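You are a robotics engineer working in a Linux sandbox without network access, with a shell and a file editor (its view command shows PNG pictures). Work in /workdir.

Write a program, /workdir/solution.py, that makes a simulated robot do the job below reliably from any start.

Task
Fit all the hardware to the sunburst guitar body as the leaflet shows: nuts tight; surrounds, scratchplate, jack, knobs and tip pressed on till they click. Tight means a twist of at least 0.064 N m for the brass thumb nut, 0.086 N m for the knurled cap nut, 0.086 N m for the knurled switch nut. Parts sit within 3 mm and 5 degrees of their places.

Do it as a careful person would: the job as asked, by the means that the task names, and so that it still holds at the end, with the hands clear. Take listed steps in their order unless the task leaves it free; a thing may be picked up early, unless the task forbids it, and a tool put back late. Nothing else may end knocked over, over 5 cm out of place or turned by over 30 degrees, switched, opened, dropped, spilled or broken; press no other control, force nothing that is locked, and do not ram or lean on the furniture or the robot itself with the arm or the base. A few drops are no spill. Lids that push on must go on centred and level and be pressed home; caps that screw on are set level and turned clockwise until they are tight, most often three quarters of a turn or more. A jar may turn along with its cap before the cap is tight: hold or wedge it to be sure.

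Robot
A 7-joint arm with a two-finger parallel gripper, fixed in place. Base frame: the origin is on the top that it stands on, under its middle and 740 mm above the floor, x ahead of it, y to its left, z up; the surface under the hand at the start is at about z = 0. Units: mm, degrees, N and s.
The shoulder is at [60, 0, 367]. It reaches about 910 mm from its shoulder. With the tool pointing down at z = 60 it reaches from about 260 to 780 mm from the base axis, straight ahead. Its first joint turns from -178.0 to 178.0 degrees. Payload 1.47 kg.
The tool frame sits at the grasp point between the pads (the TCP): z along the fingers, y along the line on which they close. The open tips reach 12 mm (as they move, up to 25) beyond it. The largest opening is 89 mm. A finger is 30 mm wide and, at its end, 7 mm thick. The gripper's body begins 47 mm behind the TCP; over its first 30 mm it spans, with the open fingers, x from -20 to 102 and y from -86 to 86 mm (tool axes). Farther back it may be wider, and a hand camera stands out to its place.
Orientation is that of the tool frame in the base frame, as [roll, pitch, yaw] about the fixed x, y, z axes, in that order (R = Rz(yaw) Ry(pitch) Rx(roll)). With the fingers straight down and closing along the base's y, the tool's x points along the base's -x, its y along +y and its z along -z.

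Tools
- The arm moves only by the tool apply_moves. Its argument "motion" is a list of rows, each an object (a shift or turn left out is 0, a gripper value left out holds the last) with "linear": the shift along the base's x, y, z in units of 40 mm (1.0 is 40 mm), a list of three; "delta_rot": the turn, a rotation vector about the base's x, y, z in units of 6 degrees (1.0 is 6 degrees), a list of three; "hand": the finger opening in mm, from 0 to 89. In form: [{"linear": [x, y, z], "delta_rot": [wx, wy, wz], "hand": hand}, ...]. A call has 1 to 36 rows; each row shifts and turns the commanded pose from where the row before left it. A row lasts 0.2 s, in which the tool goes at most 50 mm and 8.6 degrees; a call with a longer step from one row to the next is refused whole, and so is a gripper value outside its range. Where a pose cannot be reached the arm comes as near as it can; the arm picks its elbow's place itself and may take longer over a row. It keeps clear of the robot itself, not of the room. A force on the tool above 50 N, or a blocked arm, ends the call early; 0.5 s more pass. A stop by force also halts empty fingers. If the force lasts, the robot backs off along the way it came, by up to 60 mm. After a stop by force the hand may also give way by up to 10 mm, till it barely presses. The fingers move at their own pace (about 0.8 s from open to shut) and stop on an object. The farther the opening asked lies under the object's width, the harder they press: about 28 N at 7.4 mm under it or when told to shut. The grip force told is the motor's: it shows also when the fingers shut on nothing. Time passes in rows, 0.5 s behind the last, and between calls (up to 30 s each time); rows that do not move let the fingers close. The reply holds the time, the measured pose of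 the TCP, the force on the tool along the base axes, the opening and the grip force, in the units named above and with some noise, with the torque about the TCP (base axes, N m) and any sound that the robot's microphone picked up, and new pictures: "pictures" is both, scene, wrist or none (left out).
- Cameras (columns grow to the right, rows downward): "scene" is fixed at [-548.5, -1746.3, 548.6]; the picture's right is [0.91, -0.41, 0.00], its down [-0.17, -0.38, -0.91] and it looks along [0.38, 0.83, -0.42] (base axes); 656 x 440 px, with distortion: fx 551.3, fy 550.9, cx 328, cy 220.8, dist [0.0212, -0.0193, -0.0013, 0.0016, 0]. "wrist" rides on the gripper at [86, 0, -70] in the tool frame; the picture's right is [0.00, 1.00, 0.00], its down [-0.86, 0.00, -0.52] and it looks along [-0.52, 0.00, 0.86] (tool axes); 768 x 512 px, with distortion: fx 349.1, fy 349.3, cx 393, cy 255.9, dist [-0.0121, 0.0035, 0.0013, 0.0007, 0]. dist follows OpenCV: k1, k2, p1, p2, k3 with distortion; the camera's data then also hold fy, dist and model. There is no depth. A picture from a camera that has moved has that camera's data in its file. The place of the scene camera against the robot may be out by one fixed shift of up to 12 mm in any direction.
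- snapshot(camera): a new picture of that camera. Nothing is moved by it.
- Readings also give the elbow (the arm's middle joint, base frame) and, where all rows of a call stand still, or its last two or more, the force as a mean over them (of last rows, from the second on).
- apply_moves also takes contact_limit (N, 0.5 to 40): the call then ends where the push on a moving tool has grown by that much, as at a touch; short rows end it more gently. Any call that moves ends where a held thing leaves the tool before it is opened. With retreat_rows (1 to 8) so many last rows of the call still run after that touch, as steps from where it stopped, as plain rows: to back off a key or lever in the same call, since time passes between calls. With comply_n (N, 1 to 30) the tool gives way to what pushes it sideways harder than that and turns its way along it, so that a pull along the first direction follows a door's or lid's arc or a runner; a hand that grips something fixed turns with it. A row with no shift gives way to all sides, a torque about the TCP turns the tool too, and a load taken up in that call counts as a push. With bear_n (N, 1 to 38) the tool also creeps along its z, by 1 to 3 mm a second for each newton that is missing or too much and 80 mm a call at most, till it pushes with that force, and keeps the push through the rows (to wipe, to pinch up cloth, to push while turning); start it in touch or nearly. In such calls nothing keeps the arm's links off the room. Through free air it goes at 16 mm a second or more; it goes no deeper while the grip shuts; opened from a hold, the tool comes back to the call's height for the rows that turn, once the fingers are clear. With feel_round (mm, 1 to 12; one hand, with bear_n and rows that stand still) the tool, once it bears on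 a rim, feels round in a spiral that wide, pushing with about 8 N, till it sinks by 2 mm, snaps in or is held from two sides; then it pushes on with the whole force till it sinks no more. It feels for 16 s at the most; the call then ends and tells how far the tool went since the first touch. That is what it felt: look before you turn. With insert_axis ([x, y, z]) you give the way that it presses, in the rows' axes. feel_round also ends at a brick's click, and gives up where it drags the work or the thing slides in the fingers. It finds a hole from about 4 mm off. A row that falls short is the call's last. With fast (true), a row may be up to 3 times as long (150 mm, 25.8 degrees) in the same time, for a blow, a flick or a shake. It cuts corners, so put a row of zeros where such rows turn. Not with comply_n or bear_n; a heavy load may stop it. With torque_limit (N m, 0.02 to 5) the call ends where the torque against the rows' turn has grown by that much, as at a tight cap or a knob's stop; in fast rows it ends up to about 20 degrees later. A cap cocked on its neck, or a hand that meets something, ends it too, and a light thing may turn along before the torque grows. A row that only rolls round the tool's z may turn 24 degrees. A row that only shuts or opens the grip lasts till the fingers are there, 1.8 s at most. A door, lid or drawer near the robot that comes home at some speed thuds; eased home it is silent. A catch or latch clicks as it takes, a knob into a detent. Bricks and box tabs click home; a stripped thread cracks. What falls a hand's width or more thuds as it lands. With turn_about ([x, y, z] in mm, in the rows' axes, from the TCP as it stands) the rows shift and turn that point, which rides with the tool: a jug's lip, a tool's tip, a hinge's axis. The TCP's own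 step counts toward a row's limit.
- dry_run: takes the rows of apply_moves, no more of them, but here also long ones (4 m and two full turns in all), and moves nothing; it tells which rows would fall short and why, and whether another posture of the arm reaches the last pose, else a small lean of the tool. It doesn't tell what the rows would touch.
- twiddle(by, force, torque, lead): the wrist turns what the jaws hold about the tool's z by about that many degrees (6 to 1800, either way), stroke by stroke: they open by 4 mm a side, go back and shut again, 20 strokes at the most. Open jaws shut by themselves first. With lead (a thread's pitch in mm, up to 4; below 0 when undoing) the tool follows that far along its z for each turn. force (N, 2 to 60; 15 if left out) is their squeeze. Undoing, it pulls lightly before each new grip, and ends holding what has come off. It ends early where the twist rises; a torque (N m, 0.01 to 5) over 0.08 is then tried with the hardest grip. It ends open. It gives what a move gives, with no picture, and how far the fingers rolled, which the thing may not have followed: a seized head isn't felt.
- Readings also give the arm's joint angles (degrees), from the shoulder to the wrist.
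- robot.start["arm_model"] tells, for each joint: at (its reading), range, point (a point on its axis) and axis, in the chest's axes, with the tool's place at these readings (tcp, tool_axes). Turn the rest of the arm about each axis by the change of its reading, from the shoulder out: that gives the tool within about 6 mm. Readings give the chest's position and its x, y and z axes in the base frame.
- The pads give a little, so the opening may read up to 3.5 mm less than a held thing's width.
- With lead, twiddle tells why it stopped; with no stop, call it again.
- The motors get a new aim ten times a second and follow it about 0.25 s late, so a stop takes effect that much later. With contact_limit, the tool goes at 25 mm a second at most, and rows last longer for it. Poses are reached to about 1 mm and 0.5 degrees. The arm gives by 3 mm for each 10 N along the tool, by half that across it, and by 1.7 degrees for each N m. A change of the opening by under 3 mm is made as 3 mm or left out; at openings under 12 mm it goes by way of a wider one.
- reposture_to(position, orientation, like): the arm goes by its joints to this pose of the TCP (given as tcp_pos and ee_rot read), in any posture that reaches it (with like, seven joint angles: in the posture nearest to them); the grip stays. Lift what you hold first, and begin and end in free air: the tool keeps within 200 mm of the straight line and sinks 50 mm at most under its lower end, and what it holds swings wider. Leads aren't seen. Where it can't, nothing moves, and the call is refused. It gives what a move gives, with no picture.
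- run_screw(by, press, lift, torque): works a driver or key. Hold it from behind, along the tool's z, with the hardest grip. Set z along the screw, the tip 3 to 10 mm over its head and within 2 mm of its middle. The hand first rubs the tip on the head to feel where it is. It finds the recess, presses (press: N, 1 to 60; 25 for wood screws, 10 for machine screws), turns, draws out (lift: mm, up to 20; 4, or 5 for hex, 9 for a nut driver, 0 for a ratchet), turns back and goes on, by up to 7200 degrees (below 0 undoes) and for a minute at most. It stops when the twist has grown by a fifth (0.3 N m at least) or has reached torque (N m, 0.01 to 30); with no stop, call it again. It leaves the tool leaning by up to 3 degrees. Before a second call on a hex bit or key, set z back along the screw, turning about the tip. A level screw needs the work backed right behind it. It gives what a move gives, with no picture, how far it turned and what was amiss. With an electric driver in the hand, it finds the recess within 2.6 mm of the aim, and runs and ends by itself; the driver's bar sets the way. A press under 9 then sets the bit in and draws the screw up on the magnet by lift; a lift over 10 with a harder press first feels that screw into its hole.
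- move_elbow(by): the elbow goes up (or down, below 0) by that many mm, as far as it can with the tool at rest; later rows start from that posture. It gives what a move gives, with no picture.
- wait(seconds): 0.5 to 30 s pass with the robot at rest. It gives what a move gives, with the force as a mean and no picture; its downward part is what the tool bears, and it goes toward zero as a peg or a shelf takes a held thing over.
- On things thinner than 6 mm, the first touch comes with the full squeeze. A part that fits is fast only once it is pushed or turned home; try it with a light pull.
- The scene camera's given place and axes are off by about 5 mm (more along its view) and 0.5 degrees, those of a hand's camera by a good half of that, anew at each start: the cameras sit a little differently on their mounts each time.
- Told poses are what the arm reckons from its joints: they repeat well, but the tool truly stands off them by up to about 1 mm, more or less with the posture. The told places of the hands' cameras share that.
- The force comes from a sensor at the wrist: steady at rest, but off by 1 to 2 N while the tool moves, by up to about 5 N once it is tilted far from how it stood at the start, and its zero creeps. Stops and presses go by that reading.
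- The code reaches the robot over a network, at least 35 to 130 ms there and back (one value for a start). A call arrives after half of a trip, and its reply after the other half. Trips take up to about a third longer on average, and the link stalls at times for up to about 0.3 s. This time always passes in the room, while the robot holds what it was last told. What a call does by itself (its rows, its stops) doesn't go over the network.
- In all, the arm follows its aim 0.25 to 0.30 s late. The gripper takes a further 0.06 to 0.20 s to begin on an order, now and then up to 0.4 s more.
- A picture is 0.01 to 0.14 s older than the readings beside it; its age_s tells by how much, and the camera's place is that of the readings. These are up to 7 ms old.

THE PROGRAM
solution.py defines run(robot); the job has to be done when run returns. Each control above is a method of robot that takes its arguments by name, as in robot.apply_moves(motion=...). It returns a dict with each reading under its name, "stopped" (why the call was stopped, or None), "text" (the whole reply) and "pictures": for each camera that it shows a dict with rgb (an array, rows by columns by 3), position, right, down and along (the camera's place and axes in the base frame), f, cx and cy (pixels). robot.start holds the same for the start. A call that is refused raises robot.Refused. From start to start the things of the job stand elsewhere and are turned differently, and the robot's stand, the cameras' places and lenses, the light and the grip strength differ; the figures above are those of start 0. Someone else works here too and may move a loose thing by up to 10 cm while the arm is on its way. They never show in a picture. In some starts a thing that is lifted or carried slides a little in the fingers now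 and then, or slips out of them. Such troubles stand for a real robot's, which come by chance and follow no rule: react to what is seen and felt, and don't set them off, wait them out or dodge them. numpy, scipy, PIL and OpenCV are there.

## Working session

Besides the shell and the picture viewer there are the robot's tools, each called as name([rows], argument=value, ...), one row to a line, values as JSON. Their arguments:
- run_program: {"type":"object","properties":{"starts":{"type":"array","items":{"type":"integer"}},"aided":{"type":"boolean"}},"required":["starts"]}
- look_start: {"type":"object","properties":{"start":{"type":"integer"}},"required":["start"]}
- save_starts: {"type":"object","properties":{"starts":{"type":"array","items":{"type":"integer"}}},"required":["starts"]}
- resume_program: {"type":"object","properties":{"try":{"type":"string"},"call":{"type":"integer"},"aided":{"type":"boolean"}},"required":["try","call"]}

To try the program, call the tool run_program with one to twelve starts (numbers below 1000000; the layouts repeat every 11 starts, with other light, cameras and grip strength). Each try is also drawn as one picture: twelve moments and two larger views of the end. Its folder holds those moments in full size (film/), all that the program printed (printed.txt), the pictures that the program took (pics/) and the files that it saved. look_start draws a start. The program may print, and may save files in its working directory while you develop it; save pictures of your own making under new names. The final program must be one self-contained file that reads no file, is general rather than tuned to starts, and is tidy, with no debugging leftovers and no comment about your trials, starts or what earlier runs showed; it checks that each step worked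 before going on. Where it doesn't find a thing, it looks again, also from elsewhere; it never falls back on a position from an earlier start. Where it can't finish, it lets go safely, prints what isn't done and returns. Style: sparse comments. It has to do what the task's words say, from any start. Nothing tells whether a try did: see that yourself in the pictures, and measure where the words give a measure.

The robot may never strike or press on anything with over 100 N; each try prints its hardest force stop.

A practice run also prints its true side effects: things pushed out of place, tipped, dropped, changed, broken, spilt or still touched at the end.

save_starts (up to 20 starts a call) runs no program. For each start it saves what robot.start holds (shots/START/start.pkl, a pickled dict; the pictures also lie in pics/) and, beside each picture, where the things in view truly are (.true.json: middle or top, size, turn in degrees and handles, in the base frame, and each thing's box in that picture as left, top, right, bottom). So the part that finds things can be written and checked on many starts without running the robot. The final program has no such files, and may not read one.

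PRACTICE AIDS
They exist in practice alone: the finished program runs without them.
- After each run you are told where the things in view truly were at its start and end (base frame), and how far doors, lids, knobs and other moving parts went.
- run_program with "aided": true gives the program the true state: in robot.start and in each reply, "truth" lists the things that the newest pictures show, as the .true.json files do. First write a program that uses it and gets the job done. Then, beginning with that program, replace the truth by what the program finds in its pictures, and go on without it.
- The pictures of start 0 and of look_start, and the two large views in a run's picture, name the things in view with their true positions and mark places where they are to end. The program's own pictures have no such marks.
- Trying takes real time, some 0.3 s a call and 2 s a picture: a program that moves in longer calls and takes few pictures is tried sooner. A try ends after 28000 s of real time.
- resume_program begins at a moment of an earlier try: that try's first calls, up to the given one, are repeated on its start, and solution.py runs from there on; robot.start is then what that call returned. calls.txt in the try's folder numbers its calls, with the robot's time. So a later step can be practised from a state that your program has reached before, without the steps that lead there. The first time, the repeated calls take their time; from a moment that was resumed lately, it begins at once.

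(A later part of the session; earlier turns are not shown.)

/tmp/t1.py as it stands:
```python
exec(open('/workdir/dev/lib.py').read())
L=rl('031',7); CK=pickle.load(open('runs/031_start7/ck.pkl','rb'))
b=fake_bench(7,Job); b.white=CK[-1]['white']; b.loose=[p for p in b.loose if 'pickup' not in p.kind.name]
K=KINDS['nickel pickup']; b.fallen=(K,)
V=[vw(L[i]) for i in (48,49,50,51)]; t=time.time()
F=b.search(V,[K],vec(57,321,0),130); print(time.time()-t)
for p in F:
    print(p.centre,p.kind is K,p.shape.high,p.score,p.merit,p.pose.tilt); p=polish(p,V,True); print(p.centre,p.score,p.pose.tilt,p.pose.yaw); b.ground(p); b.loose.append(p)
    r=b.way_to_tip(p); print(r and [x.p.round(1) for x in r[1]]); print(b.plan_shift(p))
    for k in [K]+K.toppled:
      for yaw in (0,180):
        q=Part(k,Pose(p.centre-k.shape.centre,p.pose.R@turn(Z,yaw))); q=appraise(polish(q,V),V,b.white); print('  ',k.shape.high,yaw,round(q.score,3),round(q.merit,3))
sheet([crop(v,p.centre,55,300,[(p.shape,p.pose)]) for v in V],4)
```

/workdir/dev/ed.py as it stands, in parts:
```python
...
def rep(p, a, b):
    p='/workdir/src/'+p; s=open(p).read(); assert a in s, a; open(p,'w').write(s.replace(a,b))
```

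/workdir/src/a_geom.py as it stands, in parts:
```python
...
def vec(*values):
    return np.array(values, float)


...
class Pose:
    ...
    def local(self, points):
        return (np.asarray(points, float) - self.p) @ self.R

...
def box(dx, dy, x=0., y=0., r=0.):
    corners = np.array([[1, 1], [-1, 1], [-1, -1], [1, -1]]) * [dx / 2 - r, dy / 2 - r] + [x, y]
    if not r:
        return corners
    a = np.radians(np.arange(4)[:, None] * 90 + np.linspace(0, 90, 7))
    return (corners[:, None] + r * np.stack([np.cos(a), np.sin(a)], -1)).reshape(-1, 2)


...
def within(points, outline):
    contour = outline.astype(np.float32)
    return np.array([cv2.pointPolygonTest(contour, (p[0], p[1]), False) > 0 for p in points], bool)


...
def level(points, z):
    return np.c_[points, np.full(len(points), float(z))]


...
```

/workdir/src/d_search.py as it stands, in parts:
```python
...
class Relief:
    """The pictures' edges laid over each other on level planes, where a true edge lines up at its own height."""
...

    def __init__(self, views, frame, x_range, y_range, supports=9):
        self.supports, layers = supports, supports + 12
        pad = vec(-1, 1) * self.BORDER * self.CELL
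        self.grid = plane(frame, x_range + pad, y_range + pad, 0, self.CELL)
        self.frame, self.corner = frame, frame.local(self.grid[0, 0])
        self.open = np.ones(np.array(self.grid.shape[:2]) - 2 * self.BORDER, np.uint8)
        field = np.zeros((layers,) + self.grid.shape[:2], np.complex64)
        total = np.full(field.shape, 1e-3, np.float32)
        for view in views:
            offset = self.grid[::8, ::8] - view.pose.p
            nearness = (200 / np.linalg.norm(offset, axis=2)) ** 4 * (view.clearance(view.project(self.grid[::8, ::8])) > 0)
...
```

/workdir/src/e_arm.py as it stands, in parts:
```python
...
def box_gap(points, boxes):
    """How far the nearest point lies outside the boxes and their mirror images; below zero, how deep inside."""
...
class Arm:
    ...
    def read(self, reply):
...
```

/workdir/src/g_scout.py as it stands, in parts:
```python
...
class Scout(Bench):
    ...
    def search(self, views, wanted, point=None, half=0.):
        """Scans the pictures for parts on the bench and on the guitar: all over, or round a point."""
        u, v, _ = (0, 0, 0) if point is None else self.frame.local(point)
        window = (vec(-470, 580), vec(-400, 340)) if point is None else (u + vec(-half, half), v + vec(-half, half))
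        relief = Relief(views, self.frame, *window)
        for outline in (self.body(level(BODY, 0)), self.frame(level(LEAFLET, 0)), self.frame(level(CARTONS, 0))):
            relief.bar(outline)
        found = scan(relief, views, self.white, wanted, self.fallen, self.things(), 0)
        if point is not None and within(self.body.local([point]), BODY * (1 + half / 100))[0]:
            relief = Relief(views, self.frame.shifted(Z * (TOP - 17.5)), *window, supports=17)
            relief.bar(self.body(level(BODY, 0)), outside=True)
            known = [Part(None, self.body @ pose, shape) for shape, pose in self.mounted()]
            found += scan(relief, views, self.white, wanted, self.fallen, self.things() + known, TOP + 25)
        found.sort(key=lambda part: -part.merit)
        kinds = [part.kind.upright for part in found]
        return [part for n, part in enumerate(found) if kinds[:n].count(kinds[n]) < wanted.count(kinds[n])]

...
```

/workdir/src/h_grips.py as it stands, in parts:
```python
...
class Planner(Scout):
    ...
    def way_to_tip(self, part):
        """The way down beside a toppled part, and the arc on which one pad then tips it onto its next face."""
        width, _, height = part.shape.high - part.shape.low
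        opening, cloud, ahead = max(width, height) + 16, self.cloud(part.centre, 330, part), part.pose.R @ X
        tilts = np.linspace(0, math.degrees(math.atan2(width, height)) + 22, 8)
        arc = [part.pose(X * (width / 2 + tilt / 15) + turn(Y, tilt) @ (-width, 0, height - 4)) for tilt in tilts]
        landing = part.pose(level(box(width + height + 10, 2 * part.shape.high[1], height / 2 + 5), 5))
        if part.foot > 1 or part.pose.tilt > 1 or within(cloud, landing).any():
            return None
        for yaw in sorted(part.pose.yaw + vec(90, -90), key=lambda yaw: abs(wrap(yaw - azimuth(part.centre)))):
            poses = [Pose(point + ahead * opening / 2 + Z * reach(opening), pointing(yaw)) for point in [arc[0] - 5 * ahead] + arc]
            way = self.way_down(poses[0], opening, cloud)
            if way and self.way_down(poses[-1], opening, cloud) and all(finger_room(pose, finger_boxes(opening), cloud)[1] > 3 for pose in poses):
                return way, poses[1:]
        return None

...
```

```bash
cd /workdir && cat src/i_hand.py src/j_job.py
```

```text
# ---------------------------------------------------------------- taking, carrying and laying down

class Handler(Planner):
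    def go(self, way):
        if not self.travel(way.top, way.joints):
            self.check_grip()
            raise Setback('the way is barred')
        self.check_grip()

    def check_grip(self):
        if self.held and self.arm.width < self.held.kind.band.width - 5:
            self.lose()
            raise Setback('the part has left the fingers')

    def lose(self):
        self.fallen += (self.held.kind.upright,)
        self.lost, self.held = self.arm.pose(self.held.centre), None

    def descend(self, way, goal, force=4., beyond=0.):
        """Follows the way to a goal near its own, or till it meets something; tells how far above the goal it ends."""
        arm = self.arm
        poses = [Pose(pose.p + goal.p - way.goal.p, goal.R) for pose in way.poses[1:-1]]
        if arm.pose.p[2] > goal.p[2] + 12:
            poses.append(goal.shifted(Z * 9))
        if not poses or arm.move(*poses, stride=5, contact_limit=force + 2):
            arm.touch(goal.shifted(-Z * beyond), force)
        return arm.pose.p[2] - goal.p[2]

    def leave(self, way):
        """Goes back along the way, from wherever on it the tool is. What doesn't come along is let go."""
        arm, here = self.arm, self.arm.pose
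        offset = (here.p - way.goal.p) * [1, 1, 0] * (norm((here.p - way.goal.p)[:2]) < 12)
        poses = [Pose(pose.p + offset, here.R) for pose in way.poses[-2::-1] if pose.p[2] > here.p[2] - 1]
        if not poses or arm.move(*poses, stride=5, contact_limit=8):
            return self.check_grip()
        self.check_grip()
        held = self.held
        if held:
            self.lose()
            arm.hand(way.opening)
        arm.move(Pose((*arm.pose.p[:2], way.top.p[2]), here.R), stride=5, contact_limit=25)
        if held:
            raise Setback(f'the {held.kind.name} is stuck')

    def take(self, part, grip, way):
        arm, width = self.arm, part.kind.band.width
        arm.hand(grip.opening)
        self.go(way)
        view, others = arm.look(), [(other.shape, other.pose) for other in self.things(part)]
        if len(view.outline(part.shape, part.pose, others)[0]) > 25:
            pose, score = fit(part.shape, part.pose, [view], (7, 5, 3, 2), PLANAR, others, (1.,) * 6)
            if score < 0.5 * part.score or norm(pose.p - part.pose.p) > 4:
                raise Setback(f'the {part.kind.name} is no longer there')
            part.pose = pose
        goal = grip.on(part)
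        if self.descend(way, goal, beyond=1.5 * (part.kind.tips[0] < 0 and part.pose.tilt < 1)) > max(grip.bite - 2, 2):
            self.leave(way)
            raise Setback(f'the fingers met something above the {part.kind.name}')
        miss = goal.local(arm.pose.p) * [1, 0, 1]
        arm.hand(0)
        if not width - 5 < arm.width < width + 2.5:
            arm.hand(grip.opening)
            self.leave(way)
            raise Setback(f'the fingers missed the {part.kind.name}')
        self.loose.remove(part)
        self.held = Part(part.kind, grip.tool.inv().shifted(-miss))
        self.leave(way)

    def lay(self, lean):
        """Lays the held part on a free place."""
        arm, held = self.arm, self.held
        part = Part(held.kind, arm.pose @ held.pose)
        way = self.way_to_spot(part, held.pose, lean)
        if not way:
            raise GiveUp(f'there is no room for the {held.kind.name}')
        self.go(way)
        self.descend(way, way.goal, 3, beyond=3)
        self.check_grip()
        part.pose, part.merit, self.held = arm.pose @ held.pose, 9., None
        self.loose.append(part)
        arm.hand(held.kind.band.width + 18)
        self.leave(way)

    def shift(self, *parts):
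        """Lays the first of these parts that can be gripped on a free place, as upright as can be."""
        for part in parts:
            if self.plan_shift(part):
                part = part if part is self.seen else self.inspect(part)
                plan = part and self.plan_shift(part)
                if not plan:
                    raise Setback('a part has moved')
                self.take(part, *plan)
                return self.lay(plan[0].lean)
        raise Setback(f'the fingers have no room at the {parts[0].kind.name}')

    def tip_over(self, part):
        """Tips a toppled part onto its next face, or first lays it where there is room for that."""
        arm, plan = self.arm, self.way_to_tip(part)
        if not plan:
            return self.shift(part, *self.neighbours(part))
        way, arc = plan
        arm.hand(way.opening)
        self.go(way)
        if self.descend(way, way.goal) < 2:
            arm.move(*arc, stride=2, contact_limit=10)
        part.pose = part.pose.shifted(part.pose.R @ X * (part.shape.high[0] + part.shape.centre[2] + 4))
        arm.touch(Pose((*arm.pose.p[:2], way.top.p[2]), arm.pose.R), 10, 5)

    def fetch(self, seat):
        """Takes a part for the seat in a plain grip, and gives the way to the seat. What hinders is laid aside first."""
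        misfits = 0
        for self.shifts in range(7):
            part = self.locate(seat.kind)
            if part.kind is not seat.kind:
                self.tip_over(part)
                continue
            riders, grip = self.riders(part), None
            for grip, way in itertools.islice(() if riders else self.picks(part, True), 12):
                onward = self.way_to_seat(seat, grip.tool)
                if onward:
                    self.take(part, grip, way)
                    return onward
            misfits += bool(grip)
            if misfits == 2:
                raise OutOfReach(f'the place of the {seat.kind.name} is out of reach')
            self.shift(*riders or [part] + self.neighbours(part))
        raise Setback(f'the {seat.kind.name} does not lie right')

    def see_held(self, view):
        """Finds how the part sits in the fingers; tells whether that is still about as it was taken."""
        held, tool = self.held, self.arm.pose
        free = np.kron(np.eye(2), tool.R.T)[[0, 1, 2, 4, 5] if held.kind.period else [0, 1, 2]]
        pose, score = fit(held.shape, tool @ held.pose, [view], (6, 4, 3, 2, 2), free, stiffness=(2, 2, 12, 15, 15, 15))
        held.pose, held.score = tool.inv() @ pose, score
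        return score > 0.2


# ---------------------------------------------------------------- fitting a part

class Fitter(Handler):
    def aim(self, seat, spin):
        """Looks at the seat and the held part; gives the tool's pose with the part on its seat."""
        view = self.arm.look()
        self.check_grip()
        if not self.see_held(view):
            raise Setback(f'the {seat.kind.name} has turned in the fingers')
        self.sight(view, seat.place.p, [(self.held.shape, self.arm.pose @ self.held.pose)])
        return self.body @ seat.place @ spin @ self.held.pose.inv()

    def insert(self, seat, way):
        """Lowers the held part till its seat has taken it; gives the tool's pose with the part right home."""
        arm, blocks = self.arm, self.arm.blocks
        self.go(way)
        spin = ((self.body @ seat.place).inv() @ way.goal @ self.held.pose).yaw
        spin = flat(0, 0, 0, round(spin / (seat.kind.period or 1)) * (seat.kind.period or 1))
        for attempt in range(3):
            arm.touch(self.aim(seat, spin).shifted(Z * (seat.entry + 16)), 8, 5)
            home = self.aim(seat, spin)
            if arm.touch(home.shifted(Z * (seat.entry + 5)), 6, 4):
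                arm.touch(home.shifted(Z * (seat.drop or -1.5)))
            self.check_grip()
            loose = not (seat.thread or seat.spots or attempt == 2)
            if arm.blocks == blocks and seat.entry + 4 > arm.pose.p[2] - home.p[2] > max(seat.drop + 2.5, 0 if loose else seat.entry - 6):
                arm.feel()
                self.check_grip()
            height = arm.pose.p[2] - home.p[2]
            if height < (seat.drop + 3 if loose else max(seat.entry - 4.5, 0.6 * seat.entry)):
                return home
            if seat.thread and arm.blocks == blocks and height < seat.entry + 4 and self.start_thread():
                return home
            self.leave(way)
            if arm.blocks > blocks:
                raise OutOfReach(f'the arm is blocked at the place of the {seat.kind.name}')
        raise Setback(f'the {seat.kind.name} does not go onto its seat')

    def start_thread(self):
        """Turns the held nut a little under a light push; tells whether it then stands a light pull."""
        self.arm.grind(4, -45)
        return not self.arm.touch(self.arm.pose.shifted(Z * 5), 3)

    def screw(self, seat, home):
        """Turns the nut in strokes about the yaw of the tool's home pose, till two in a row find it tight."""
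        arm, (pitch, torque), width, tight = self.arm, seat.thread, seat.kind.band.width, 0
        low, yaw = vec(*home.p[:2], TOP + seat.place.p[2] + seat.kind.tips[0] + reach(width)), facing(home.R)[0]
        for _ in range(round((seat.drop / pitch + 5) * 180 / seat.sweep)):
            tight = (tight + 1) * arm.twist(max(wrap(facing(arm.pose.R)[0] - yaw) + seat.sweep, 20), pitch, torque)
            if tight == 2 or arm.width < width + 2:
                break
            miss = low - arm.pose.p
            arm.move(Pose(arm.pose.p + miss * (np.abs(miss) > (1.5, 1.5, 0.8)), pointing(yaw + seat.sweep)))
        return tight == 2

    def press(self, seat, spot, insist):
        """Presses on the part with the fingertips, harder by stages. The full force waits till it has little way to go."""
        arm, clicks = self.arm, self.arm.clicks
        way = self.way_to_press(self.body(spot), seat.opening)
        if way:
            arm.hand(seat.opening)
            self.go(way)
            if self.descend(way, way.goal.shifted(Z * seat.drop), beyond=seat.drop + 3) > -2.3:
                for force in (16, 27, 38):
                    if arm.clicks == clicks and (force < 30 or insist or arm.pose.p[2] < way.goal.p[2] + 3):
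                        arm.touch(arm.pose.shifted(-Z * (6 + force / 2.5)), force - np.clip(arm.force[2], 0, 10), 0.8)
            self.leave(way)

    def regrip(self, seat, way, home, height):
        """Brings the fingers back round a part that sits that high on its seat."""
        self.arm.hand(way.opening)
        self.go(way)
        self.descend(way, home.shifted(Z * max(height, seat.drop * (not seat.thread))))

    def gap(self, seat):
        """How far above its place the part is seen to sit; None if it isn't seen there."""
        place, views = self.body @ seat.place, [self.arm.look()]
        self.sight(views[0], seat.place.p, [(seat.kind.shape, place)])
        shape, others = Group([(seat.kind.shape, seat.place)]), [(shape, self.body @ pose) for shape, pose in self.mounted()]
        while True:
            found = [fit(shape, self.body.shifted(Z * z), views, (4, 3, 2), np.eye(6)[[2]], others) for z in np.arange(-2, seat.entry + 2, 2.)]
            pose, score = max(found, key=lambda fitted: fitted[1])
            if views[1:] or (score > 0.25 and pose.p[2] < TOP + 2):
                return pose.p[2] - TOP if score > 0.2 else None
            self.arm.hand(89)
            views += self.look_round(place.p, 165, (-60, 0, 60), 40) or views

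    def mount(self, seat):
        arm, height = self.arm, 0.
        way, clicks = self.fetch(seat), arm.clicks
        home = self.insert(seat, way)
        self.held, self.lost = None, self.body(seat.place.p)
        for attempt in range(4):
            if attempt and seat.sweep:
                self.regrip(seat, way, home, height)
            tight = seat.thread and self.screw(seat, home)
            if seat.sweep and seat.spots and arm.clicks == clicks and (attempt or arm.pose.p[2] > home.p[2] + seat.drop + 2):
                arm.hand(0)
                arm.grind(13, seat.sweep, -seat.sweep, seat.sweep, 0)
            if seat.sweep or not attempt:
                arm.hand(way.opening)
                self.leave(way)
            if seat.spots and (arm.clicks == clicks or height > 2.5):
                self.press(seat, seat.spots[attempt % len(seat.spots)], attempt > 1)
            fast, height = tight or arm.clicks > clicks, self.gap(seat)
            if height is None and not fast:
                break
            if (height is None or height < 2.5) and (fast or not (seat.thread or seat.clicks)):
                self.lost = None
                return self.fitted.append(seat)
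            if not (seat.thread or seat.spots):
                break
        raise Setback(f'the {seat.kind.name} is not home and fast')


# ---------------------------------------------------------------- the job

class Job(Fitter):
    def __init__(self, arm):
        super().__init__(arm)
        self.dragged, self.barred = 0., []

    def reachable(self, seat, body):
        """Whether the part could be fitted with the guitar lying so. What is pressed has to be over the mat."""
        kind, band = seat.kind, seat.kind.band
        body = body.shifted(3 * unit((SHOULDER - body(seat.place.p)) * [1, 1, 0]))
        middle = band.line[0] * [1, 1, 0] + Z * (kind.tips[1] + reach(band.width))
        tools = (Pose(middle + turn(Z, side) @ X * slide, pointing(side))
                 for side in band.sides[:2 if kind.period == 360 else 1] for slide in {0, band.slide, -band.slide})
        for point in map(body, seat.spots[:1]):
            if self.frame.local(point)[0] < MAT[:, 0].min() + 10 or not self.way_to_press(point, seat.opening, body):
                return False
        return any(self.way_to_seat(seat, tool, body) for tool in tools)

    def make_room(self, seat):
        """Slides the guitar along its length where the robot is in its own way at this seat, if possible once for the next few."""
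        @functools.cache
        def serves(seat, target):
            return (all(seat is not other or abs(target - there) > 15 for other, there in self.barred)
                    and self.reachable(seat, self.body.shifted(self.body.R @ X * (target - self.dragged))))

        if serves(seat, self.dragged):
            return
        targets = [target for target in sorted(range(-200, 71, 10), key=abs) if abs(target - self.dragged) > 6]
        for count, target in itertools.product((5 if seat.kind.shape is KNOB else 3, 2, 1), targets):
            seats = SEATS[len(self.fitted):][:count]
            if (all(serves(seat, target - spare * np.sign(target)) for seat in seats for spare in (0, 30 if seat.thread else 10))
                    and self.drag(target - self.dragged)):
                return
        if not self.reachable(seat, self.body):
            raise Setback(f'the place of the {seat.kind.name} is out of reach')

    def drag(self, distance):
        """Slides the guitar by a cavity while that is empty, later by the tailpiece; tells whether there was a way to do so."""
        arm, step = self.arm, self.body.R @ X * distance
        skin = self.body(np.vstack([BODY_SKIN[::3]] + [pose(shape.skin[::3]) for shape, pose in self.mounted()]))
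        swept = cKDTree(np.vstack([skin + step * share for share in np.linspace(0, 1, 2 + int(abs(distance) / 12))]))
        if swept.query(np.vstack([self.fixed] + [thing.skin for thing in self.things() if not thing.kind]))[0].min() < 3:
            return False
        hollow = all(seat.kind.shape is not BLACK_PICKUP for seat in self.fitted)
        grasp, opening, play = (vec(0, 0, reach(44) - 10), 44, 4.5) if hollow else (vec(-90, 0, 5.5 + reach(18)), 30, 0)
        handle, moved, ahead = self.body(grasp), self.body.shifted(step), unit(step)
        for yaw in sorted(self.body.yaw + vec(90, -90) + 90 * hollow, key=lambda yaw: abs(wrap(yaw - azimuth(handle)))):
            start, end = Pose(handle, pointing(yaw)), Pose(handle + step, pointing(yaw))
            way = self.way_down(start, opening, self.cloud(start.p, 330))
            back = self.way_down(end, opening, self.cloud(end.p, 330, body=moved))
            if way and back and all(self.hand_gap(start.shifted(step * share / 8), opening, self.fixed, 0) > 4 for share in range(8)):
                way.joints = self.stance(*way.poses, end, back.top)
                if way.joints is not None:
                    break
        else:
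            return False
        for _ in range(5):
            blocking = [part for part in self.loose if swept.query(part.skin)[0].min() < 12]
            if blocking:
                self.shift(*blocking)
        arm.hand(opening)
        self.go(way)
        self.sight(arm.look(), grasp)
        before = self.body
        start = Pose(before(grasp), start.R)
        if self.descend(way, start) < 3:
            if hollow:
                arm.haul(step + ahead * play)
                arm.move(arm.pose.shifted(-ahead * play))
            else:
                arm.hand(0)
                if 14 < arm.width < 21:
                    arm.haul(step)
                arm.hand(opening)
        self.body = before.shifted(ahead * ((arm.pose.p - start.p) @ ahead))
        arm.touch(Pose((*arm.pose.p[:2], max(way.top.p[2], back.top.p[2])), arm.pose.R), 15, 5)
        self.spot_guitar()
        gone = before.local(self.body.p)[0]
        self.dragged += gone
        if abs(gone - distance) > 10:
            raise Setback('the guitar did not slide')
        return True

    def recover(self):
        """Frees the hand after a setback, and looks for the guitar and for what may have been lost."""
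        if self.held:
            self.lay(np.clip(facing(self.held.pose.inv().R)[1], *LEANS))
        self.spot_guitar()
        if self.lost is not None:
            point, self.lost = self.lost * [1, 1, 0], None
            self.look_about(point, 130)

    def persist(self, step):
        """Tries a step till it works."""
        reason = None
        for _ in range(7):
            try:
                if reason:
                    self.recover()
                return step()
            except (Setback, self.arm.robot.Refused) as setback:
                reason = setback
        raise GiveUp(reason)

    def fit_next(self):
        seat = SEATS[len(self.fitted)]
        self.make_room(seat)
        try:
            self.mount(seat)
        except OutOfReach:
            self.barred.append((seat, self.dragged))
            raise

    def slide_back(self):
        if abs(self.dragged) > 25 and not self.drag(-self.dragged):
            raise GiveUp('there is no way to slide the guitar back')

    def work(self):
        self.find_guitar()
        self.take_stock()
        while len(self.fitted) < len(SEATS):
            self.persist(self.fit_next)

    def let_go(self):
        """Lays down what is still held: on a free place or, failing that, right below the hand."""
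        if self.held:
            with contextlib.suppress(GiveUp):
                self.persist(self.recover)
        if self.held:
            self.arm.touch(self.arm.pose.shifted(-Z * self.arm.pose.p[2]), 3)
            self.arm.hand(self.arm.width + 18)
            self.held = None

    def stand_clear(self):
        self.arm.touch(self.arm.pose.shifted(Z * max(260 - self.arm.pose.p[2], 0)), 15, 5)


def run(robot):
    job = Job(Arm(robot))
    for stage in (job.work, job.let_go, lambda: job.persist(job.slide_back), job.stand_clear):
        try:
            stage()
        except (GiveUp, Setback, robot.Refused) as reason:
            print(f'Stopped: {reason}.')
    undone = [seat.kind.name for seat in SEATS[len(job.fitted):]]
    print('Not fitted: ' + ', '.join(undone) + '.' if undone else 'All the hardware is fitted.')
```

```bash
cd /workdir && cat dev/hooks.py dev/x10.py dev/x12.py dev/build.py dev/sh.sh dev/lib.py dev/t_travel.py dev/ed.py
```

```text
# ---- development hooks
import pickle, time, traceback, sys, os, functools
np.set_printoptions(suppress=True, precision=1, linewidth=190)
LOG = []; TAG = ['']; JOB = [None]; CALLS = [0]
_out = open('out.txt', 'w'); _raw = open('raw.txt', 'w')
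def say(*a):
    print(*a, file=_out, flush=True); print('##', *a, file=_raw, flush=True)
_look = Arm.look
def look(self):
    v = _look(self); j = JOB[0]
    pic = dict(self.reply['pictures']['wrist'])
    LOG.append(dict(tag=TAG[0], pic=pic, width=self.width, q=self.joints, p=self.pose.p, R=self.pose.R, truth=self.reply.get('truth'), mount=self.mount.copy(), time=self.reply['time'],
                    body=j and j.body and (j.body.p, j.body.R), held=j and j.held and (j.held.kind.name, j.held.pose.p, j.held.pose.R), n=j and len(j.fitted)))
    v.index = len(LOG) - 1
    pic['rgb'] = cv2.imencode('.png', pic['rgb'])[1]
    return v
Arm.look = look
def save(): pickle.dump(LOG, open('log.pkl', 'wb'))
class Spy:
    def __init__(s, r): s.r, s.start, s.Refused = r, r.start, r.Refused
    def __getattr__(s, n):
        f = getattr(s.r, n)
        def g(**k):
            CALLS[0] += n != 'dry_run'
            try: r = f(**k)
            except s.Refused as e: print(CALLS[0], n, 'REFUSED', e, file=_raw); raise
            m = k.get('motion', []); o = {a: b for a, b in k.items() if a not in ('motion', 'like', 'orientation', 'position')}
            d = sum((np.array(x.get('linear', [0, 0, 0])) * 40 for x in m), np.zeros(3))
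            t = ' ; '.join(l for l in r['text'].split('\n') if not re.match(r'(time|tcp_pos|ee_rot|wrist_force|moment|width|grasp_force|joint angles|elbow|chest|mean force|truth|picture|New pic|joints allow)', l))
            t = t.replace('the force on the tool changed by as much as was asked', 'CONTACT'); t = re.sub('; the commanded pose now lies[^;]*', '', t)
            if 'tcp_pos' in r:
                b = JOB[0] and JOB[0].body; p = b.local(r['tcp_pos']) if b else vec(*r['tcp_pos'])
                print(CALLS[0], f"t{r['time']:.0f}", n[:5], len(m), d if d.any() else '', m[0].get('hand', '') if m else '', o or '', '->', p, vec(*r['ee_rot']), 'F', vec(*r['wrist_force']), 'Mz', r['moment'][2], 'w', r['width'], t[:300], np.round(r['joint angles']).astype(int) if n != 'apply_moves' else '', file=_raw, flush=True)
            else: print(CALLS[0], n, t[:200], file=_raw, flush=True)
            return r
        return g
def state(j):
    P = lambda p: p and (p.p, p.R)
    return dict(mount=j.arm.mount, frame=P(j.frame), body=P(j.body), tray=j.tray and P(j.tray.pose), white=j.white, n=len(j.fitted), extra={k: v for k, v in vars(j).items() if isinstance(v, (int, float))},
                loose=[(p.kind.name, P(p.pose), p.merit, p.score) for p in j.loose], time=j.arm.reply['time'])
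def restore(j, s):
    j.arm.mount = s['mount']; j.settle(Pose(*s['frame']).shifted(Z * TOP)); j.body = Pose(*s['body']); j.white = s['white']; vars(j).update(s['extra'])
    j.tray = Part(None, Pose(*s['tray']), TRAY); j.fitted = SEATS[:s['n']]
    for n, p, m, sc in s['loose']:
        j.loose.append(Part(KINDS[n], Pose(*p))); j.loose[-1].merit, j.loose[-1].score = m, sc
CK = []
def checkpoint(j):
    CK.append(state(j)); pickle.dump(CK, open('ck.pkl', 'wb')); say(f'CK n={len(j.fitted)} t={CK[-1]["time"]} call={CALLS[0]} real={time.time() - T0:.0f} cpu={time.process_time():.0f}')
def resume(j, robot):
    import glob
    for f in sorted(glob.glob('/workdir/runs/*/ck.pkl'))[::-1]:
        for s in pickle.load(open(f, 'rb')):
            if abs(s['time'] - robot.start['time']) < 0.06: restore(j, s); say('resumed', f, s['n']); return True
    raise RuntimeError('no checkpoint at %s' % robot.start['time'])
TN={'brass thumb nut':'thumb nut','knurled cap nut':'cap nut','knurled switch nut':'switch nut','black switch washer':'washer','gold volume knob':'gold knob','black tone knob':'black knob','amber switch tip':'tip','round jack cup':'jack','guitar bridge':'bridge','guitar tailpiece':'tailpiece','nickel humbucker':'nickel pickup','black humbucker':'black pickup','cream pickup surround':'surround','blue block battery':'battery','cream scratchplate':'scratchplate'}
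def tr(j, kind, c):
    T = [t for t in (LOG[-1]['truth'] or []) if TN.get(t['name']) == kind.name] if LOG else []
    if not T: return ''
    t = min(T, key=lambda t: norm(vec(*t['centre']) - c))
    return f"[true-est {(vec(*t['centre']) - c) @ j.body.R} t{t.get('tilt')}]"
def spy(cls, name, after):
    f = getattr(cls, name)
    @functools.wraps(f)
    def g(j, *a, **k):
        old = TAG[0]; TAG[0] = name
        try: r = f(j, *a, **k)
        except (Setback, GiveUp) as e:
            if not hasattr(e, 'said'): e.said = 1; say(f'  !! {name} t{j.arm.reply["time"]:.0f} v{len(LOG)-1}:', e)
            raise
        finally: TAG[0] = old
        m = after(j, r, *a, **k)
        if m: say(f'  {name}', m)
        return r
    setattr(cls, name, g)
spy(Scout, 'inspect', lambda j, r, p: f'v{len(LOG)-1} {p.kind.name} ' + (f'{j.frame.local(r.centre)} t{r.pose.tilt:.0f} s{r.score:.2f} {tr(j, r.kind, r.centre)}' if r else 'GONE'))
spy(Scout, 'take_stock', lambda j, r, *a: f'{len(j.loose)} missing {[k.name for k in j.missing()]}')
spy(Scout, 'look_about', lambda j, r, p, h: f'v{len(LOG)-1} {j.frame.local(p)} missing {[k.name for k in j.missing()]}')
spy(Scout, 'spot_guitar', lambda j, r: f'{j.frame.local(j.body.p)} {wrap(j.body.yaw - j.frame.yaw):.1f}')
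spy(Handler, 'take', lambda j, r, p, g, w: f'{p.kind.name} lean {facing(w.goal.R)[1]:.0f}>{g.lean:.0f} roll {wrap(facing(w.goal.R)[0]-azimuth(w.goal.p)):.0f} bite {g.bite:.1f} w{j.arm.width} miss {j.held.pose.p - g.tool.inv().p}')
spy(Handler, 'lay', lambda j, r, l: f'{j.frame.local(j.loose[-1].centre)} t{j.loose[-1].pose.tilt:.0f}')
spy(Fitter, 'aim', lambda j, r, s, sp: f'v{len(LOG)-1} held {j.held.pose.p} t{(j.arm.pose @ j.held.pose).tilt:.1f} s{j.held.score:.2f} {tr(j, s.kind, j.arm.pose(j.held.centre))} body {j.frame.local(j.body.p)[:2]} {wrap(j.body.yaw - j.frame.yaw):.2f} s{j.sighted:.2f}')
spy(Fitter, 'insert', lambda j, r, s, w: f'off {(j.arm.pose.p - r.p) @ j.body.R} F{j.arm.force} clicks {j.arm.clicks}')
spy(Fitter, 'screw', lambda j, r, s, h: f'{r} off {(j.arm.pose.p - h.p) @ j.body.R}')
spy(Fitter, 'press', lambda j, r, s, *a: f'clicks {j.arm.clicks} stages {STAGES}')
STAGES = []
_touch = Arm.touch
def touch(a, g, f=4., st=2.):
    r = _touch(a, g, f, st)
    if TAG[0] != 'press': STAGES.clear()
    else: STAGES.append((round(float(f)), round(float(a.pose.p[2] - TOP - reach(a.width)), 1), a.clicks))
    return r
Arm.touch = touch
spy(Fitter, 'regrip', lambda j, r, s, w, h, z: f'{z:.1f}')
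spy(Fitter, 'gap', lambda j, r, s: f'v{len(LOG)-1} {r and round(r, 1)} {tr(j, s.kind, (j.body @ s.place)(s.kind.shape.centre))}')
spy(Job, 'drag', lambda j, r, d: f'{d:.0f} {r} dragged {j.dragged:.1f}')
spy(Job, 'make_room', lambda *a: '')
spy(Fitter, 'mount', lambda *a: '')
spy(Fitter, 'start_thread', lambda j, r: f'{r}')
spy(Handler, 'leave', lambda *a: '')
def guarded(f):
    def run(robot):
        t = time.time()
        if 'arm_model' not in robot.start:
            robot.start['arm_model'] = pickle.load(open('/workdir/shots/0/start.pkl', 'rb'))['arm_model']
        try: f(Spy(robot))
        except Exception: say(traceback.format_exc()); print('CRASH', traceback.format_exc()[-200:])
        say('real time', round(time.time() - t)); save()
    return run

_fit_next = Job.fit_next
def fit_next(j):
    say('==', SEATS[len(j.fitted)].kind.name); _fit_next(j); checkpoint(j)
Job.fit_next = fit_next
_look2 = Arm.look
MAXT = [3700]; T0 = time.time()
def look2(a):
    if a.reply['time'] > MAXT[0]: raise RuntimeError('dev time limit')
    return _look2(a)
Arm.look = look2
_init = Job.__init__
def init(j, arm): _init(j, arm); JOB[0] = j
Job.__init__ = init
_work = Job.work
def work(j):
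    if j.arm.robot.start['time'] > 5:
        resume(j, j.arm.robot); j.find_guitar = lambda: 0; j.take_stock = lambda *a: vars(j).pop('take_stock')
    _work(j)
Job.work = work
_stock = Scout.take_stock
def stock(j, *a):
    _stock(j, *a)
    if not CK and not j.fitted: checkpoint(j)
Scout.take_stock = stock
_print = print
run = guarded(run)
_s = int(re.search(r'start(\d+)', os.getcwd()).group(1)); _l = _s % 11
SEATS[:] = [SEATS[i] for i in {1: (1, 0), 10: (3, 6, 8), 3: (6, 8)}.get(_l, (6, 7, 8, 9))]
if _l == 10: SEATS[0].place.p[2] = 3; SEATS[0].entry = 21
MAXT[0] = 1000
run = guarded(run)
"usage: build.py [exp.py]  -> solution.py = src/* (+ dev hooks + experiment)"
import glob, sys
s = ''.join(open(f).read() for f in sorted(glob.glob('/workdir/src/*.py')))
if len(sys.argv) > 1:
    s += open('/workdir/dev/hooks.py').read()
    for f in sys.argv[1:]:
        if f != '-': s += '\n' + open(f).read()
open('/workdir/solution.py', 'w').write(s); compile(s, 's', 'exec')
show(){ awk -v a="$2" -v b="$3" '$0~a{f=1} f{print} f&&$0~b{exit}' runs/$1/raw.txt | sed "s/'contact_limit': /cl/; s/np.float64//; s/ apply / /; s/\[ */[/g; s/  */ /g" | cut -c1-${4:-200}; }
summ(){ for s in "${@:2}"; do echo "--- $s"; grep '!!\|GONE\|^CK\|real time\|Error' runs/$1_start$s/out.txt | cut -c1-150 | awk '/^CK/{last=$0; next} {if(last){print last; last=""} print}' | head -${N:-16}; done; }
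import glob, pickle, json, time, os
_src = ''.join(open(f).read() for f in sorted(glob.glob('/workdir/src/*.py')))
_src=_src.replace('self.spacing, solids = spacing, list(solids)','self.solids=solids; self.spacing, solids = spacing, list(solids); self._h=hollows; self._l=list(lines)+([(cone[1],circle(cone[3]))] if cone else [])')
open('/workdir/dev/_all.py','w').write(_src)
exec(compile(_src, '/workdir/dev/_all.py', 'exec'))
def load(path, mount=np.zeros(6)):
    L = pickle.load(open(path, 'rb'))
    return L, [View(l['pic'], l.get('width', 88.8), mount) for l in L]
def vw(l):
    pic=dict(l['pic'])
    if pic['rgb'].ndim<3: pic['rgb']=cv2.imdecode(pic['rgb'],1)
    v=View(pic,l['width'],l['mount']); v.l=l; v.arm=Pose(l['p'],l['R']); v.body=l.get('body') and Pose(*l['body']); return v
def rlog(r): return pickle.load(open(glob.glob(f'/workdir/runs/{r}*/log.pkl')[0],'rb'))
def crop(view, centre, half_mm, size=300, items=(), label=''):
    uv = view.project(centre); k = size / 2 / (half_mm * view.scale(centre))
    M = np.array([[k, 0, size / 2 - k * uv[0]], [0, k, size / 2 - k * uv[1]]])
    im = cv2.warpAffine(view.rgb[:, :, ::-1].copy(), M, (size, size), flags=cv2.INTER_CUBIC)
    for it in items:
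        _, px, _, _ = view.outline(it[0], it[1])
        for p in px @ M[:, :2].T + M[:, 2]:
            cv2.circle(im, (int(p[0] * 16), int(p[1] * 16)), 12, it[2] if len(it) > 2 else (0, 255, 0), -1, cv2.LINE_AA, 4)
    if label: cv2.putText(im, label, (3, 14), 0, .45, (0, 255, 255), 1, cv2.LINE_AA)
    return im
def sheet(ims, cols, name='t'):
    ims = list(ims)
    while len(ims) % cols: ims.append(ims[0] * 0)
    cv2.imwrite(f'/workdir/pics/{name}.jpg', np.vstack([np.hstack(ims[i:i + cols]) for i in range(0, len(ims), cols)]), [1, 90])
np.set_printoptions(suppress=True, precision=2, linewidth=170)
def loadG(path):
    L, V = load(path); m, p, R = L[0]['G']
    for v in V: v.calibrate(m)
    return L, V, Pose(p, R)
def mosaic(V, G, ur, vr, z, cell, grid=100):
    P = plane(G, ur, vr, z - TOP, cell); best = np.zeros(P.shape[:2]); im = np.zeros(P.shape, 'u1')
    for v in V:
        px = v.project(P); d = v.pose.p - P; w = np.minimum(v.clearance(px) / 10, 1) * (d[..., 2] / np.linalg.norm(d, axis=-1)) ** 2 / d[..., 2]
        m = w > best; im[m] = v.sample(px, v.rgb)[m]; best[m] = w[m]
    im = im[::-1, :, ::-1].copy()
    for u in range(math.ceil(ur[0] / grid) * grid, ur[1], grid):
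        for w in range(math.ceil(vr[0] / grid) * grid, vr[1], grid):
            c = (int((u - ur[0]) / cell), int((vr[1] - w) / cell)); cv2.circle(im, c, 1, (0, 255, 0), -1)
            if w < vr[0] + grid: cv2.putText(im, str(u), c, 0, .4, (0, 255, 0))
            if u < ur[0] + grid: cv2.putText(im, str(w), c, 0, .4, (0, 255, 0))
    return im
exec(open('/workdir/dev/common.py').read())
def rims(shape, pose, views, span=3):
    "per rim: outward offset and height offset suggested by the pictures"
    hol = [(z, o) for z0, z1, o in shape._h for z in (z0, z1)]
    for kind, z, o in [('s', z, o) for z0, z1, o in shape.solids for z in (z0, z1)] + [('h',) + h for h in hol] + [('l',) + l for l in shape._l]:
        p, t = resample(o, 1.); p = np.c_[p, np.full(len(p), z)]; n = np.c_[t[:, 1], -t[:, 0], 0 * t[:, 0]]; t = np.c_[t, 0 * t[:, 0]]
        A, b, w = [], [], []
        for v in views:
            way = unit(pose.local(v.pose.p) - p); seen = ~shape.holds(p[:, None] + way[:, None] * shape.MARCH[:, None]).any(1)
            px = v.project(pose(p)); seen &= v.clearance(px) > 2
            if seen.sum() < 3: continue
            nn = unit(v.project(pose(p + .1 * t)) - px)[:, ::-1] * [1, -1]
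            off, wo = v.match(px[seen], nn[seen], span)
            A.append(np.c_[((v.project(pose(p + n)) - px) * nn).sum(1), ((v.project(pose(p + Z)) - px) * nn).sum(1)][seen]); b.append(off); w.append(wo)
        if not A: continue
        A, b, w = np.vstack(A), np.concatenate(b), np.concatenate(w); x = np.zeros(2)
        for _ in range(6):
            ww = w / (1 + ((b - A @ x) / .7) ** 2); x = np.linalg.solve(A.T @ (A * ww[:, None]) + np.eye(2), A.T @ (ww * b))
        print(f'   {kind} z={z} size={np.ptp(o,axis=0)} c={o.mean(0)} n={len(b)} worth={ww.mean():.2f} dr={x[0]:.2f} dz={x[1]:.2f}')
class FakeRobot:
    class Refused(Exception): pass
    def __init__(s, n=0):
        s.start = pickle.load(open(f'/workdir/shots/{n}/start.pkl', 'rb'))
def fake_arm(n=0):
    a = Arm(FakeRobot(n)); a.n = 0
    def jump(j, p): a.joints, a.pose, a.aim = j, p, p; a.n += 1; return True
    def move(*p, **k): a.joints = a.solve(p[-1], a.joints); a.pose = a.aim = p[-1]; return True
    a.jump, a.move, a.look = jump, move, lambda: (a.pose, a.joints, a.n)
    return a
TT = pickle.load(open('/workdir/dev/truth.pkl', 'rb'))
def survey(s):
    L, V, G = loadG(f'/workdir/runs/020_start{s}/log.pkl'); f = f'/workdir/dev/cal{s}.pkl'
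    if not os.path.exists(f):
        m, G, _ = calibrate(V[2:8], G, np.zeros(6)); pickle.dump((m, G.p, G.R), open(f, 'wb'))
    m, p, R = pickle.load(open(f, 'rb'))
    for v in V: v.calibrate(m)
    return V[2:], Pose(p, R)
def best_views(V, c, n=3, margin=12):
    return sorted([v for v in V if v.clearance(v.project(c)) > margin], key=lambda v: norm(v.pose.p - c))[:n]
TN={'brass thumb nut':'thumb nut','knurled cap nut':'cap nut','knurled switch nut':'switch nut','black switch washer':'washer','gold volume knob':'gold knob','black tone knob':'black knob','amber switch tip':'tip','round jack cup':'jack','guitar bridge':'bridge','guitar tailpiece':'tailpiece','nickel humbucker':'nickel pickup','black humbucker':'black pickup','cream pickup surround':'surround','blue block battery':'battery','cream scratchplate':'scratchplate'}
def truth_parts(s):
    T=[dict(t,kind=TN[t['name']]) for t in TT[s%11] if t['name'] in TN]
    if s%11==2: T.append(dict(kind='jack',centre=[274.5,-9,11],tilt=0,yaw=0))
    return T
def fake_bench(s, cls=None):
    V,G=survey(s); a=fake_arm(s); b=(cls or Planner)(a); b.settle(G)
    F,tp,tR,white=pickle.load(open(f'/workdir/dev/found{s}.pkl','rb')); b.white=white; b.tray=Part(None,flat(*tp[:2],0,Pose(tp,tR).yaw),TRAY)
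    b.loose=[Part(KINDS[n],Pose(p,R)) for n,p,R,m in F]
    for p in b.loose:
        if not p.kind.period:
            t=p.pose.tilt; t=0 if t<7 else 180 if t>173 else t; p.pose.R=turn(Z,heading(p.pose.axis))@turn(Y,t)
        b.ground(p)
    return b
def rl(r, s): return pickle.load(open(f'/workdir/runs/{r}_start{s}/log.pkl','rb'))
exec(open('/workdir/dev/t_plan.py').read().split('for s in map')[0])
for s in map(int,sys.argv[1:]):
    b=fake_bench(s,Job); a=b.arm; o=[]; t00=time.time(); a.width=89
    a.hand=lambda w:setattr(a,'width',max(w,18))
    class V_:
        def __init__(s): s.pose=a.pose@View.NOMINAL
    a.look=V_
    b.sight=lambda *a:0; b.spot_guitar=lambda:0
    def go(w,what=''):
        if not b.travel(w.top,w.joints): pickle.dump((a.joints,w.joints,a.width,b.held and (b.held.kind.name,b.held.pose.p,b.held.pose.R),b.body.p,what),open(f'/tmp/bar{s}_{len(o)}.pkl','wb')); o.append(f'BARRED {what}'); a.jump(w.joints,w.top)
        elif abs(w.joints[2])>20: o.append(f'{what}~{w.joints[2]:.0f}')
    b.go=go
    def desc(w,g): a.move(g); return 0
    b.descend=desc; a.haul=lambda s:a.move(a.pose.shifted(s))
    def shift(*parts):
        for m in parts:
            r=b.plan_shift(m)
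            if r: break
        else: o.append(f'NONE {parts[0].kind.name} {b.frame.local(parts[0].centre).round()}'); raise Setback
        a.hand(r[0].opening); go(r[1],'S'+m.kind.name); tt=m.pose.tilt; l=facing((m.pose@r[0].tool).R)[1]
        w=b.way_to_spot(m,r[0].tool.inv(),r[0].lean); b.held=Part(m.kind,r[0].tool.inv()); go(w,'spot'); b.held=None
        fake_lay(b,m,r[0]); o.append(f"{m.kind.name} t{tt:.0f} {f'sk{r[0].skew} ' if r[0].skew else ''}{l:.0f}>{r[0].lean:.0f}")
    b.shift=shift
    n=len(b.survey()) if os.environ.get('SV') else 0; b.travel(viewpoint(b.body.p,300,azimuth(b.body.p),20))
    for seat in SEATS[:int(os.environ.get('N',20))]:
      try:
        d=b.dragged; b.make_room(seat)
        if d!=b.dragged: o.append(f'DRAG {seat.kind.name} {b.dragged:.0f}')
        part=[p for p in b.loose if p.kind is seat.kind][0]
        for b.shifts in range(5):
            a.hand(89); n=len(b.look_round(part.centre,165,(-60,0,60)))
            if n<3: o.append(f'{part.kind.name} views {n}')
            riders=b.riders(part); on=None
            for g,w in itertools.islice(() if riders else b.picks(part,True),12):
                on=b.way_to_seat(seat,g.tool)
                if on: break
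            if on: break
            shift(*riders or [part]+b.neighbours(part))
        else: o.append(f'NOWAY {part.kind.name}'); raise Setback
        a.hand(g.opening); go(w,part.kind.name); b.held=Part(part.kind,g.tool.inv()); go(on,'seat '+part.kind.name); b.held=None
        for sp in seat.spots:
            w=b.way_to_press(b.body(sp),seat.opening)
            if not w: o.append(f'NOPRESS {part.kind.name}')
            else: a.hand(seat.opening); go(w,'press')
      except Setback as e: o.append(str(e))
      b.loose=[p for p in b.loose if p not in [p for p in b.loose if p.kind is seat.kind][:1]]; b.fitted.append(seat)
    print(s,f'{time.time()-t00:.0f}s',' | '.join(o),flush=True)
def sub(p, a, b, new):
    p='/workdir/src/'+p; s=open(p).read(); i=s.index(a); j=s.index(b,i) if b else len(s); open(p,'w').write(s[:i]+new+s[j:])
def rep(p, a, b):
    p='/workdir/src/'+p; s=open(p).read(); assert a in s, a; open(p,'w').write(s.replace(a,b))
```

```bash
cd /workdir && cat > /tmp/e1.py <<'E'
exec(open('/workdir/dev/ed.py').read())
rep('d_search.py',"""x_range, y_range, supports=9):
        self.supports, layers = supports, supports + 12
""","""x_range, y_range, tallest, supports=9):
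        self.supports, layers = supports, supports + math.ceil(tallest / self.RISE)
""")
rep('g_scout.py',"""        relief = Relief(views, self.frame, *window)
""","""        tallest = 40 if any(kind.toppled for kind in self.fallen) else 30
        relief = Relief(views, self.frame, *window, tallest)
""")
rep('g_scout.py',"*window, supports=17)","*window, tallest, supports=17)")
rep('h_grips.py',"""        landing = part.pose(level(box(width + height + 10, 2 * part.shape.high[1], height / 2 + 5), 5))
        if part.foot > 1 or part.pose.tilt > 1 or within(cloud, landing).any():
""","""        landing = vec([(-width / 2, 0, 1), (width / 2 + height + 10, part.shape.high[1], 60)])
        if part.foot > 1 or part.pose.tilt > 1 or box_gap(part.pose.local(cloud), landing) < 0:
""")
E
python3 /tmp/e1.py && OMP_NUM_THREADS=1 python3 /tmp/t1.py
```

```text
8.62191128730774
[ 60.06 315.31  16.85] False [12.7 34.6 37.2] 0.4184666361208283 1.3415099555183854 1.5490531327752306
[ 60.17 315.35  17.12] 0.3927196382351321 0.0 -65.63356028250425
None
(<__main__.Grip object at 0x7f9584520440>, <__main__.Way object at 0x7f959c145950>)
   [18.6 34.6 25.4] 0 0.214 0.094
   [18.6 34.6 25.4] 180 0.215 0.099
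   [12.7 34.6 37.2] 0 0.392 1.177
   [12.7 34.6 37.2] 180 0.398 1.141
   [18.6 34.6 25.4] 0 0.319 0.68
   [18.6 34.6 25.4] 180 0.318 0.675
```

```bash
cd /workdir && (OMP_NUM_THREADS=1 timeout 560 python3 dev/t_travel.py 1 0 3 10 > /tmp/tt1.txt 2>&1 &) ; OMP_NUM_THREADS=1 timeout 560 python3 dev/t_travel.py 2 4 5 6 7 8 9 2>&1 | cut -c1-400; cut -c1-400 /tmp/tt1.txt
```

```text
2 83s spot~-22 | thumb nut t0 -10>-10 | thumb nut t0 -20>-20 | cap nut~-66 | cap nut t0 -10>-10 | surround t0 20>20 | jack t0 -10>-10 | black knob t11 1>-10 | Stip~-63 | tip t88 58>-20
4 47s surround t0 0>0 | DRAG nickel pickup -100 | surround~35 | DRAG jack 0 | DRAG battery -160 | battery t0 sk12 40>40 | black knob t0 0>0 | tip t85 60>-25 | washer t17 -17>0 | DRAG gold knob -40 | gold knob t0 0>0 | black knob t0 -10>-10 | seat black knob~77 | press~88 | seat black knob~106 | press~109
5 28s Scap nut~-35 | cap nut t28 18>-10 | black pickup~37 | surround~41 | DRAG battery -110 | washer t15 5>2 | switch nut t0 0>0 | DRAG gold knob 0 | black knob t89 -24>65 | tip t94 1>1 | tip t90 -5>70
6 26s thumb nut t23 -23>0 | bridge t0 -10>-10 | Scap nut~-35 | cap nut t27 17>-10 | surround~39 | surround~35 | DRAG battery -110 | DRAG gold knob 0 | black knob t75 25>-34 | tip t93 -8>70
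7 27s Stailpiece~22 | spot~-23 | tailpiece t0 sk24 -10>-10 | bridge t0 -20>-20 | surround t0 0>0 | DRAG battery -60 | NOPRESS scratchplate | gold knob t19 9>-10 | Sgold knob~37 | gold knob t88 48>-28 | tip t90 70>-10
8 45s thumb nut t21 -21>0 | tailpiece t0 0>0 | Scap nut~-31 | cap nut t28 18>-10 | surround~35 | DRAG battery -110 | battery t0 sk24 50>50 | DRAG gold knob 0 | gold knob t0 0>0 | black knob views 1 | black knob t0 60>60 | tip t88 -13>-13 | spot~41 | tip t90 -5>70
9 82s thumb nut t21 -21>0 | cap nut t0 -10>-10 | black pickup~43 | surround t0 0>0 | nickel pickup t0 0>0 | DRAG nickel pickup -90 | DRAG jack 0 | DRAG battery -160 | tip t87 -17>70 | scratchplate t0 sk36 0>0 | DRAG gold knob -30 | gold knob t180 -20>70 | gold knob t90 50>-34 | gold knob t90 50>-34 | black knob views 2 | Sblack knob~55 | black knob t180 60>-30 | black knob t90 -20>70 | seat black 
1 60s black pickup t0 0>0 | DRAG thumb nut -90 | bridge t0 -10>-10 | Scap nut~-31 | cap nut t29 19>-10 | DRAG jack 0 | DRAG battery -170 | NOPRESS scratchplate | switch nut t20 -20>0 | DRAG gold knob -50 | DRAG black knob -70 | tip t87 2>2 | tip t90 65>-15
0 28s DRAG battery -110 | gold knob t0 0>0 | NOPRESS scratchplate | switch nut t23 -23>0 | DRAG gold knob -0 | black knob t0 -10>-10 | tip t88 -8>70
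3 43s nickel pickup t0 0>0 | DRAG nickel pickup -90 | surround~36 | DRAG jack -0 | DRAG battery -160 | DRAG gold knob -30 | gold knob t20 -11>-30 | seat black knob~85 | press~92 | seat black knob~108 | press~110 | tip t87 52>-25
10 43s thumb nut t0 -10>-10 | Sthumb nut~26 | thumb nut t23 23>0 | Sblack pickup~72 | spot~-42 | black pickup t0 -10>-10 | DRAG nickel pickup -40 | DRAG jack -0 | seat jack~37 | press~34 | DRAG battery -110 | DRAG gold knob 0 | Sgold knob~23 | gold knob t84 4>4 | gold knob t90 -20>70 | seat black knob~67 | press~84 | seat black knob~101 | press~108
```

```bash
cd /workdir && python3 dev/build.py dev/x10.py && df -h /workdir | tail -1
```

```text
/dev/vda        252G  4.8G   77G   6% /
```

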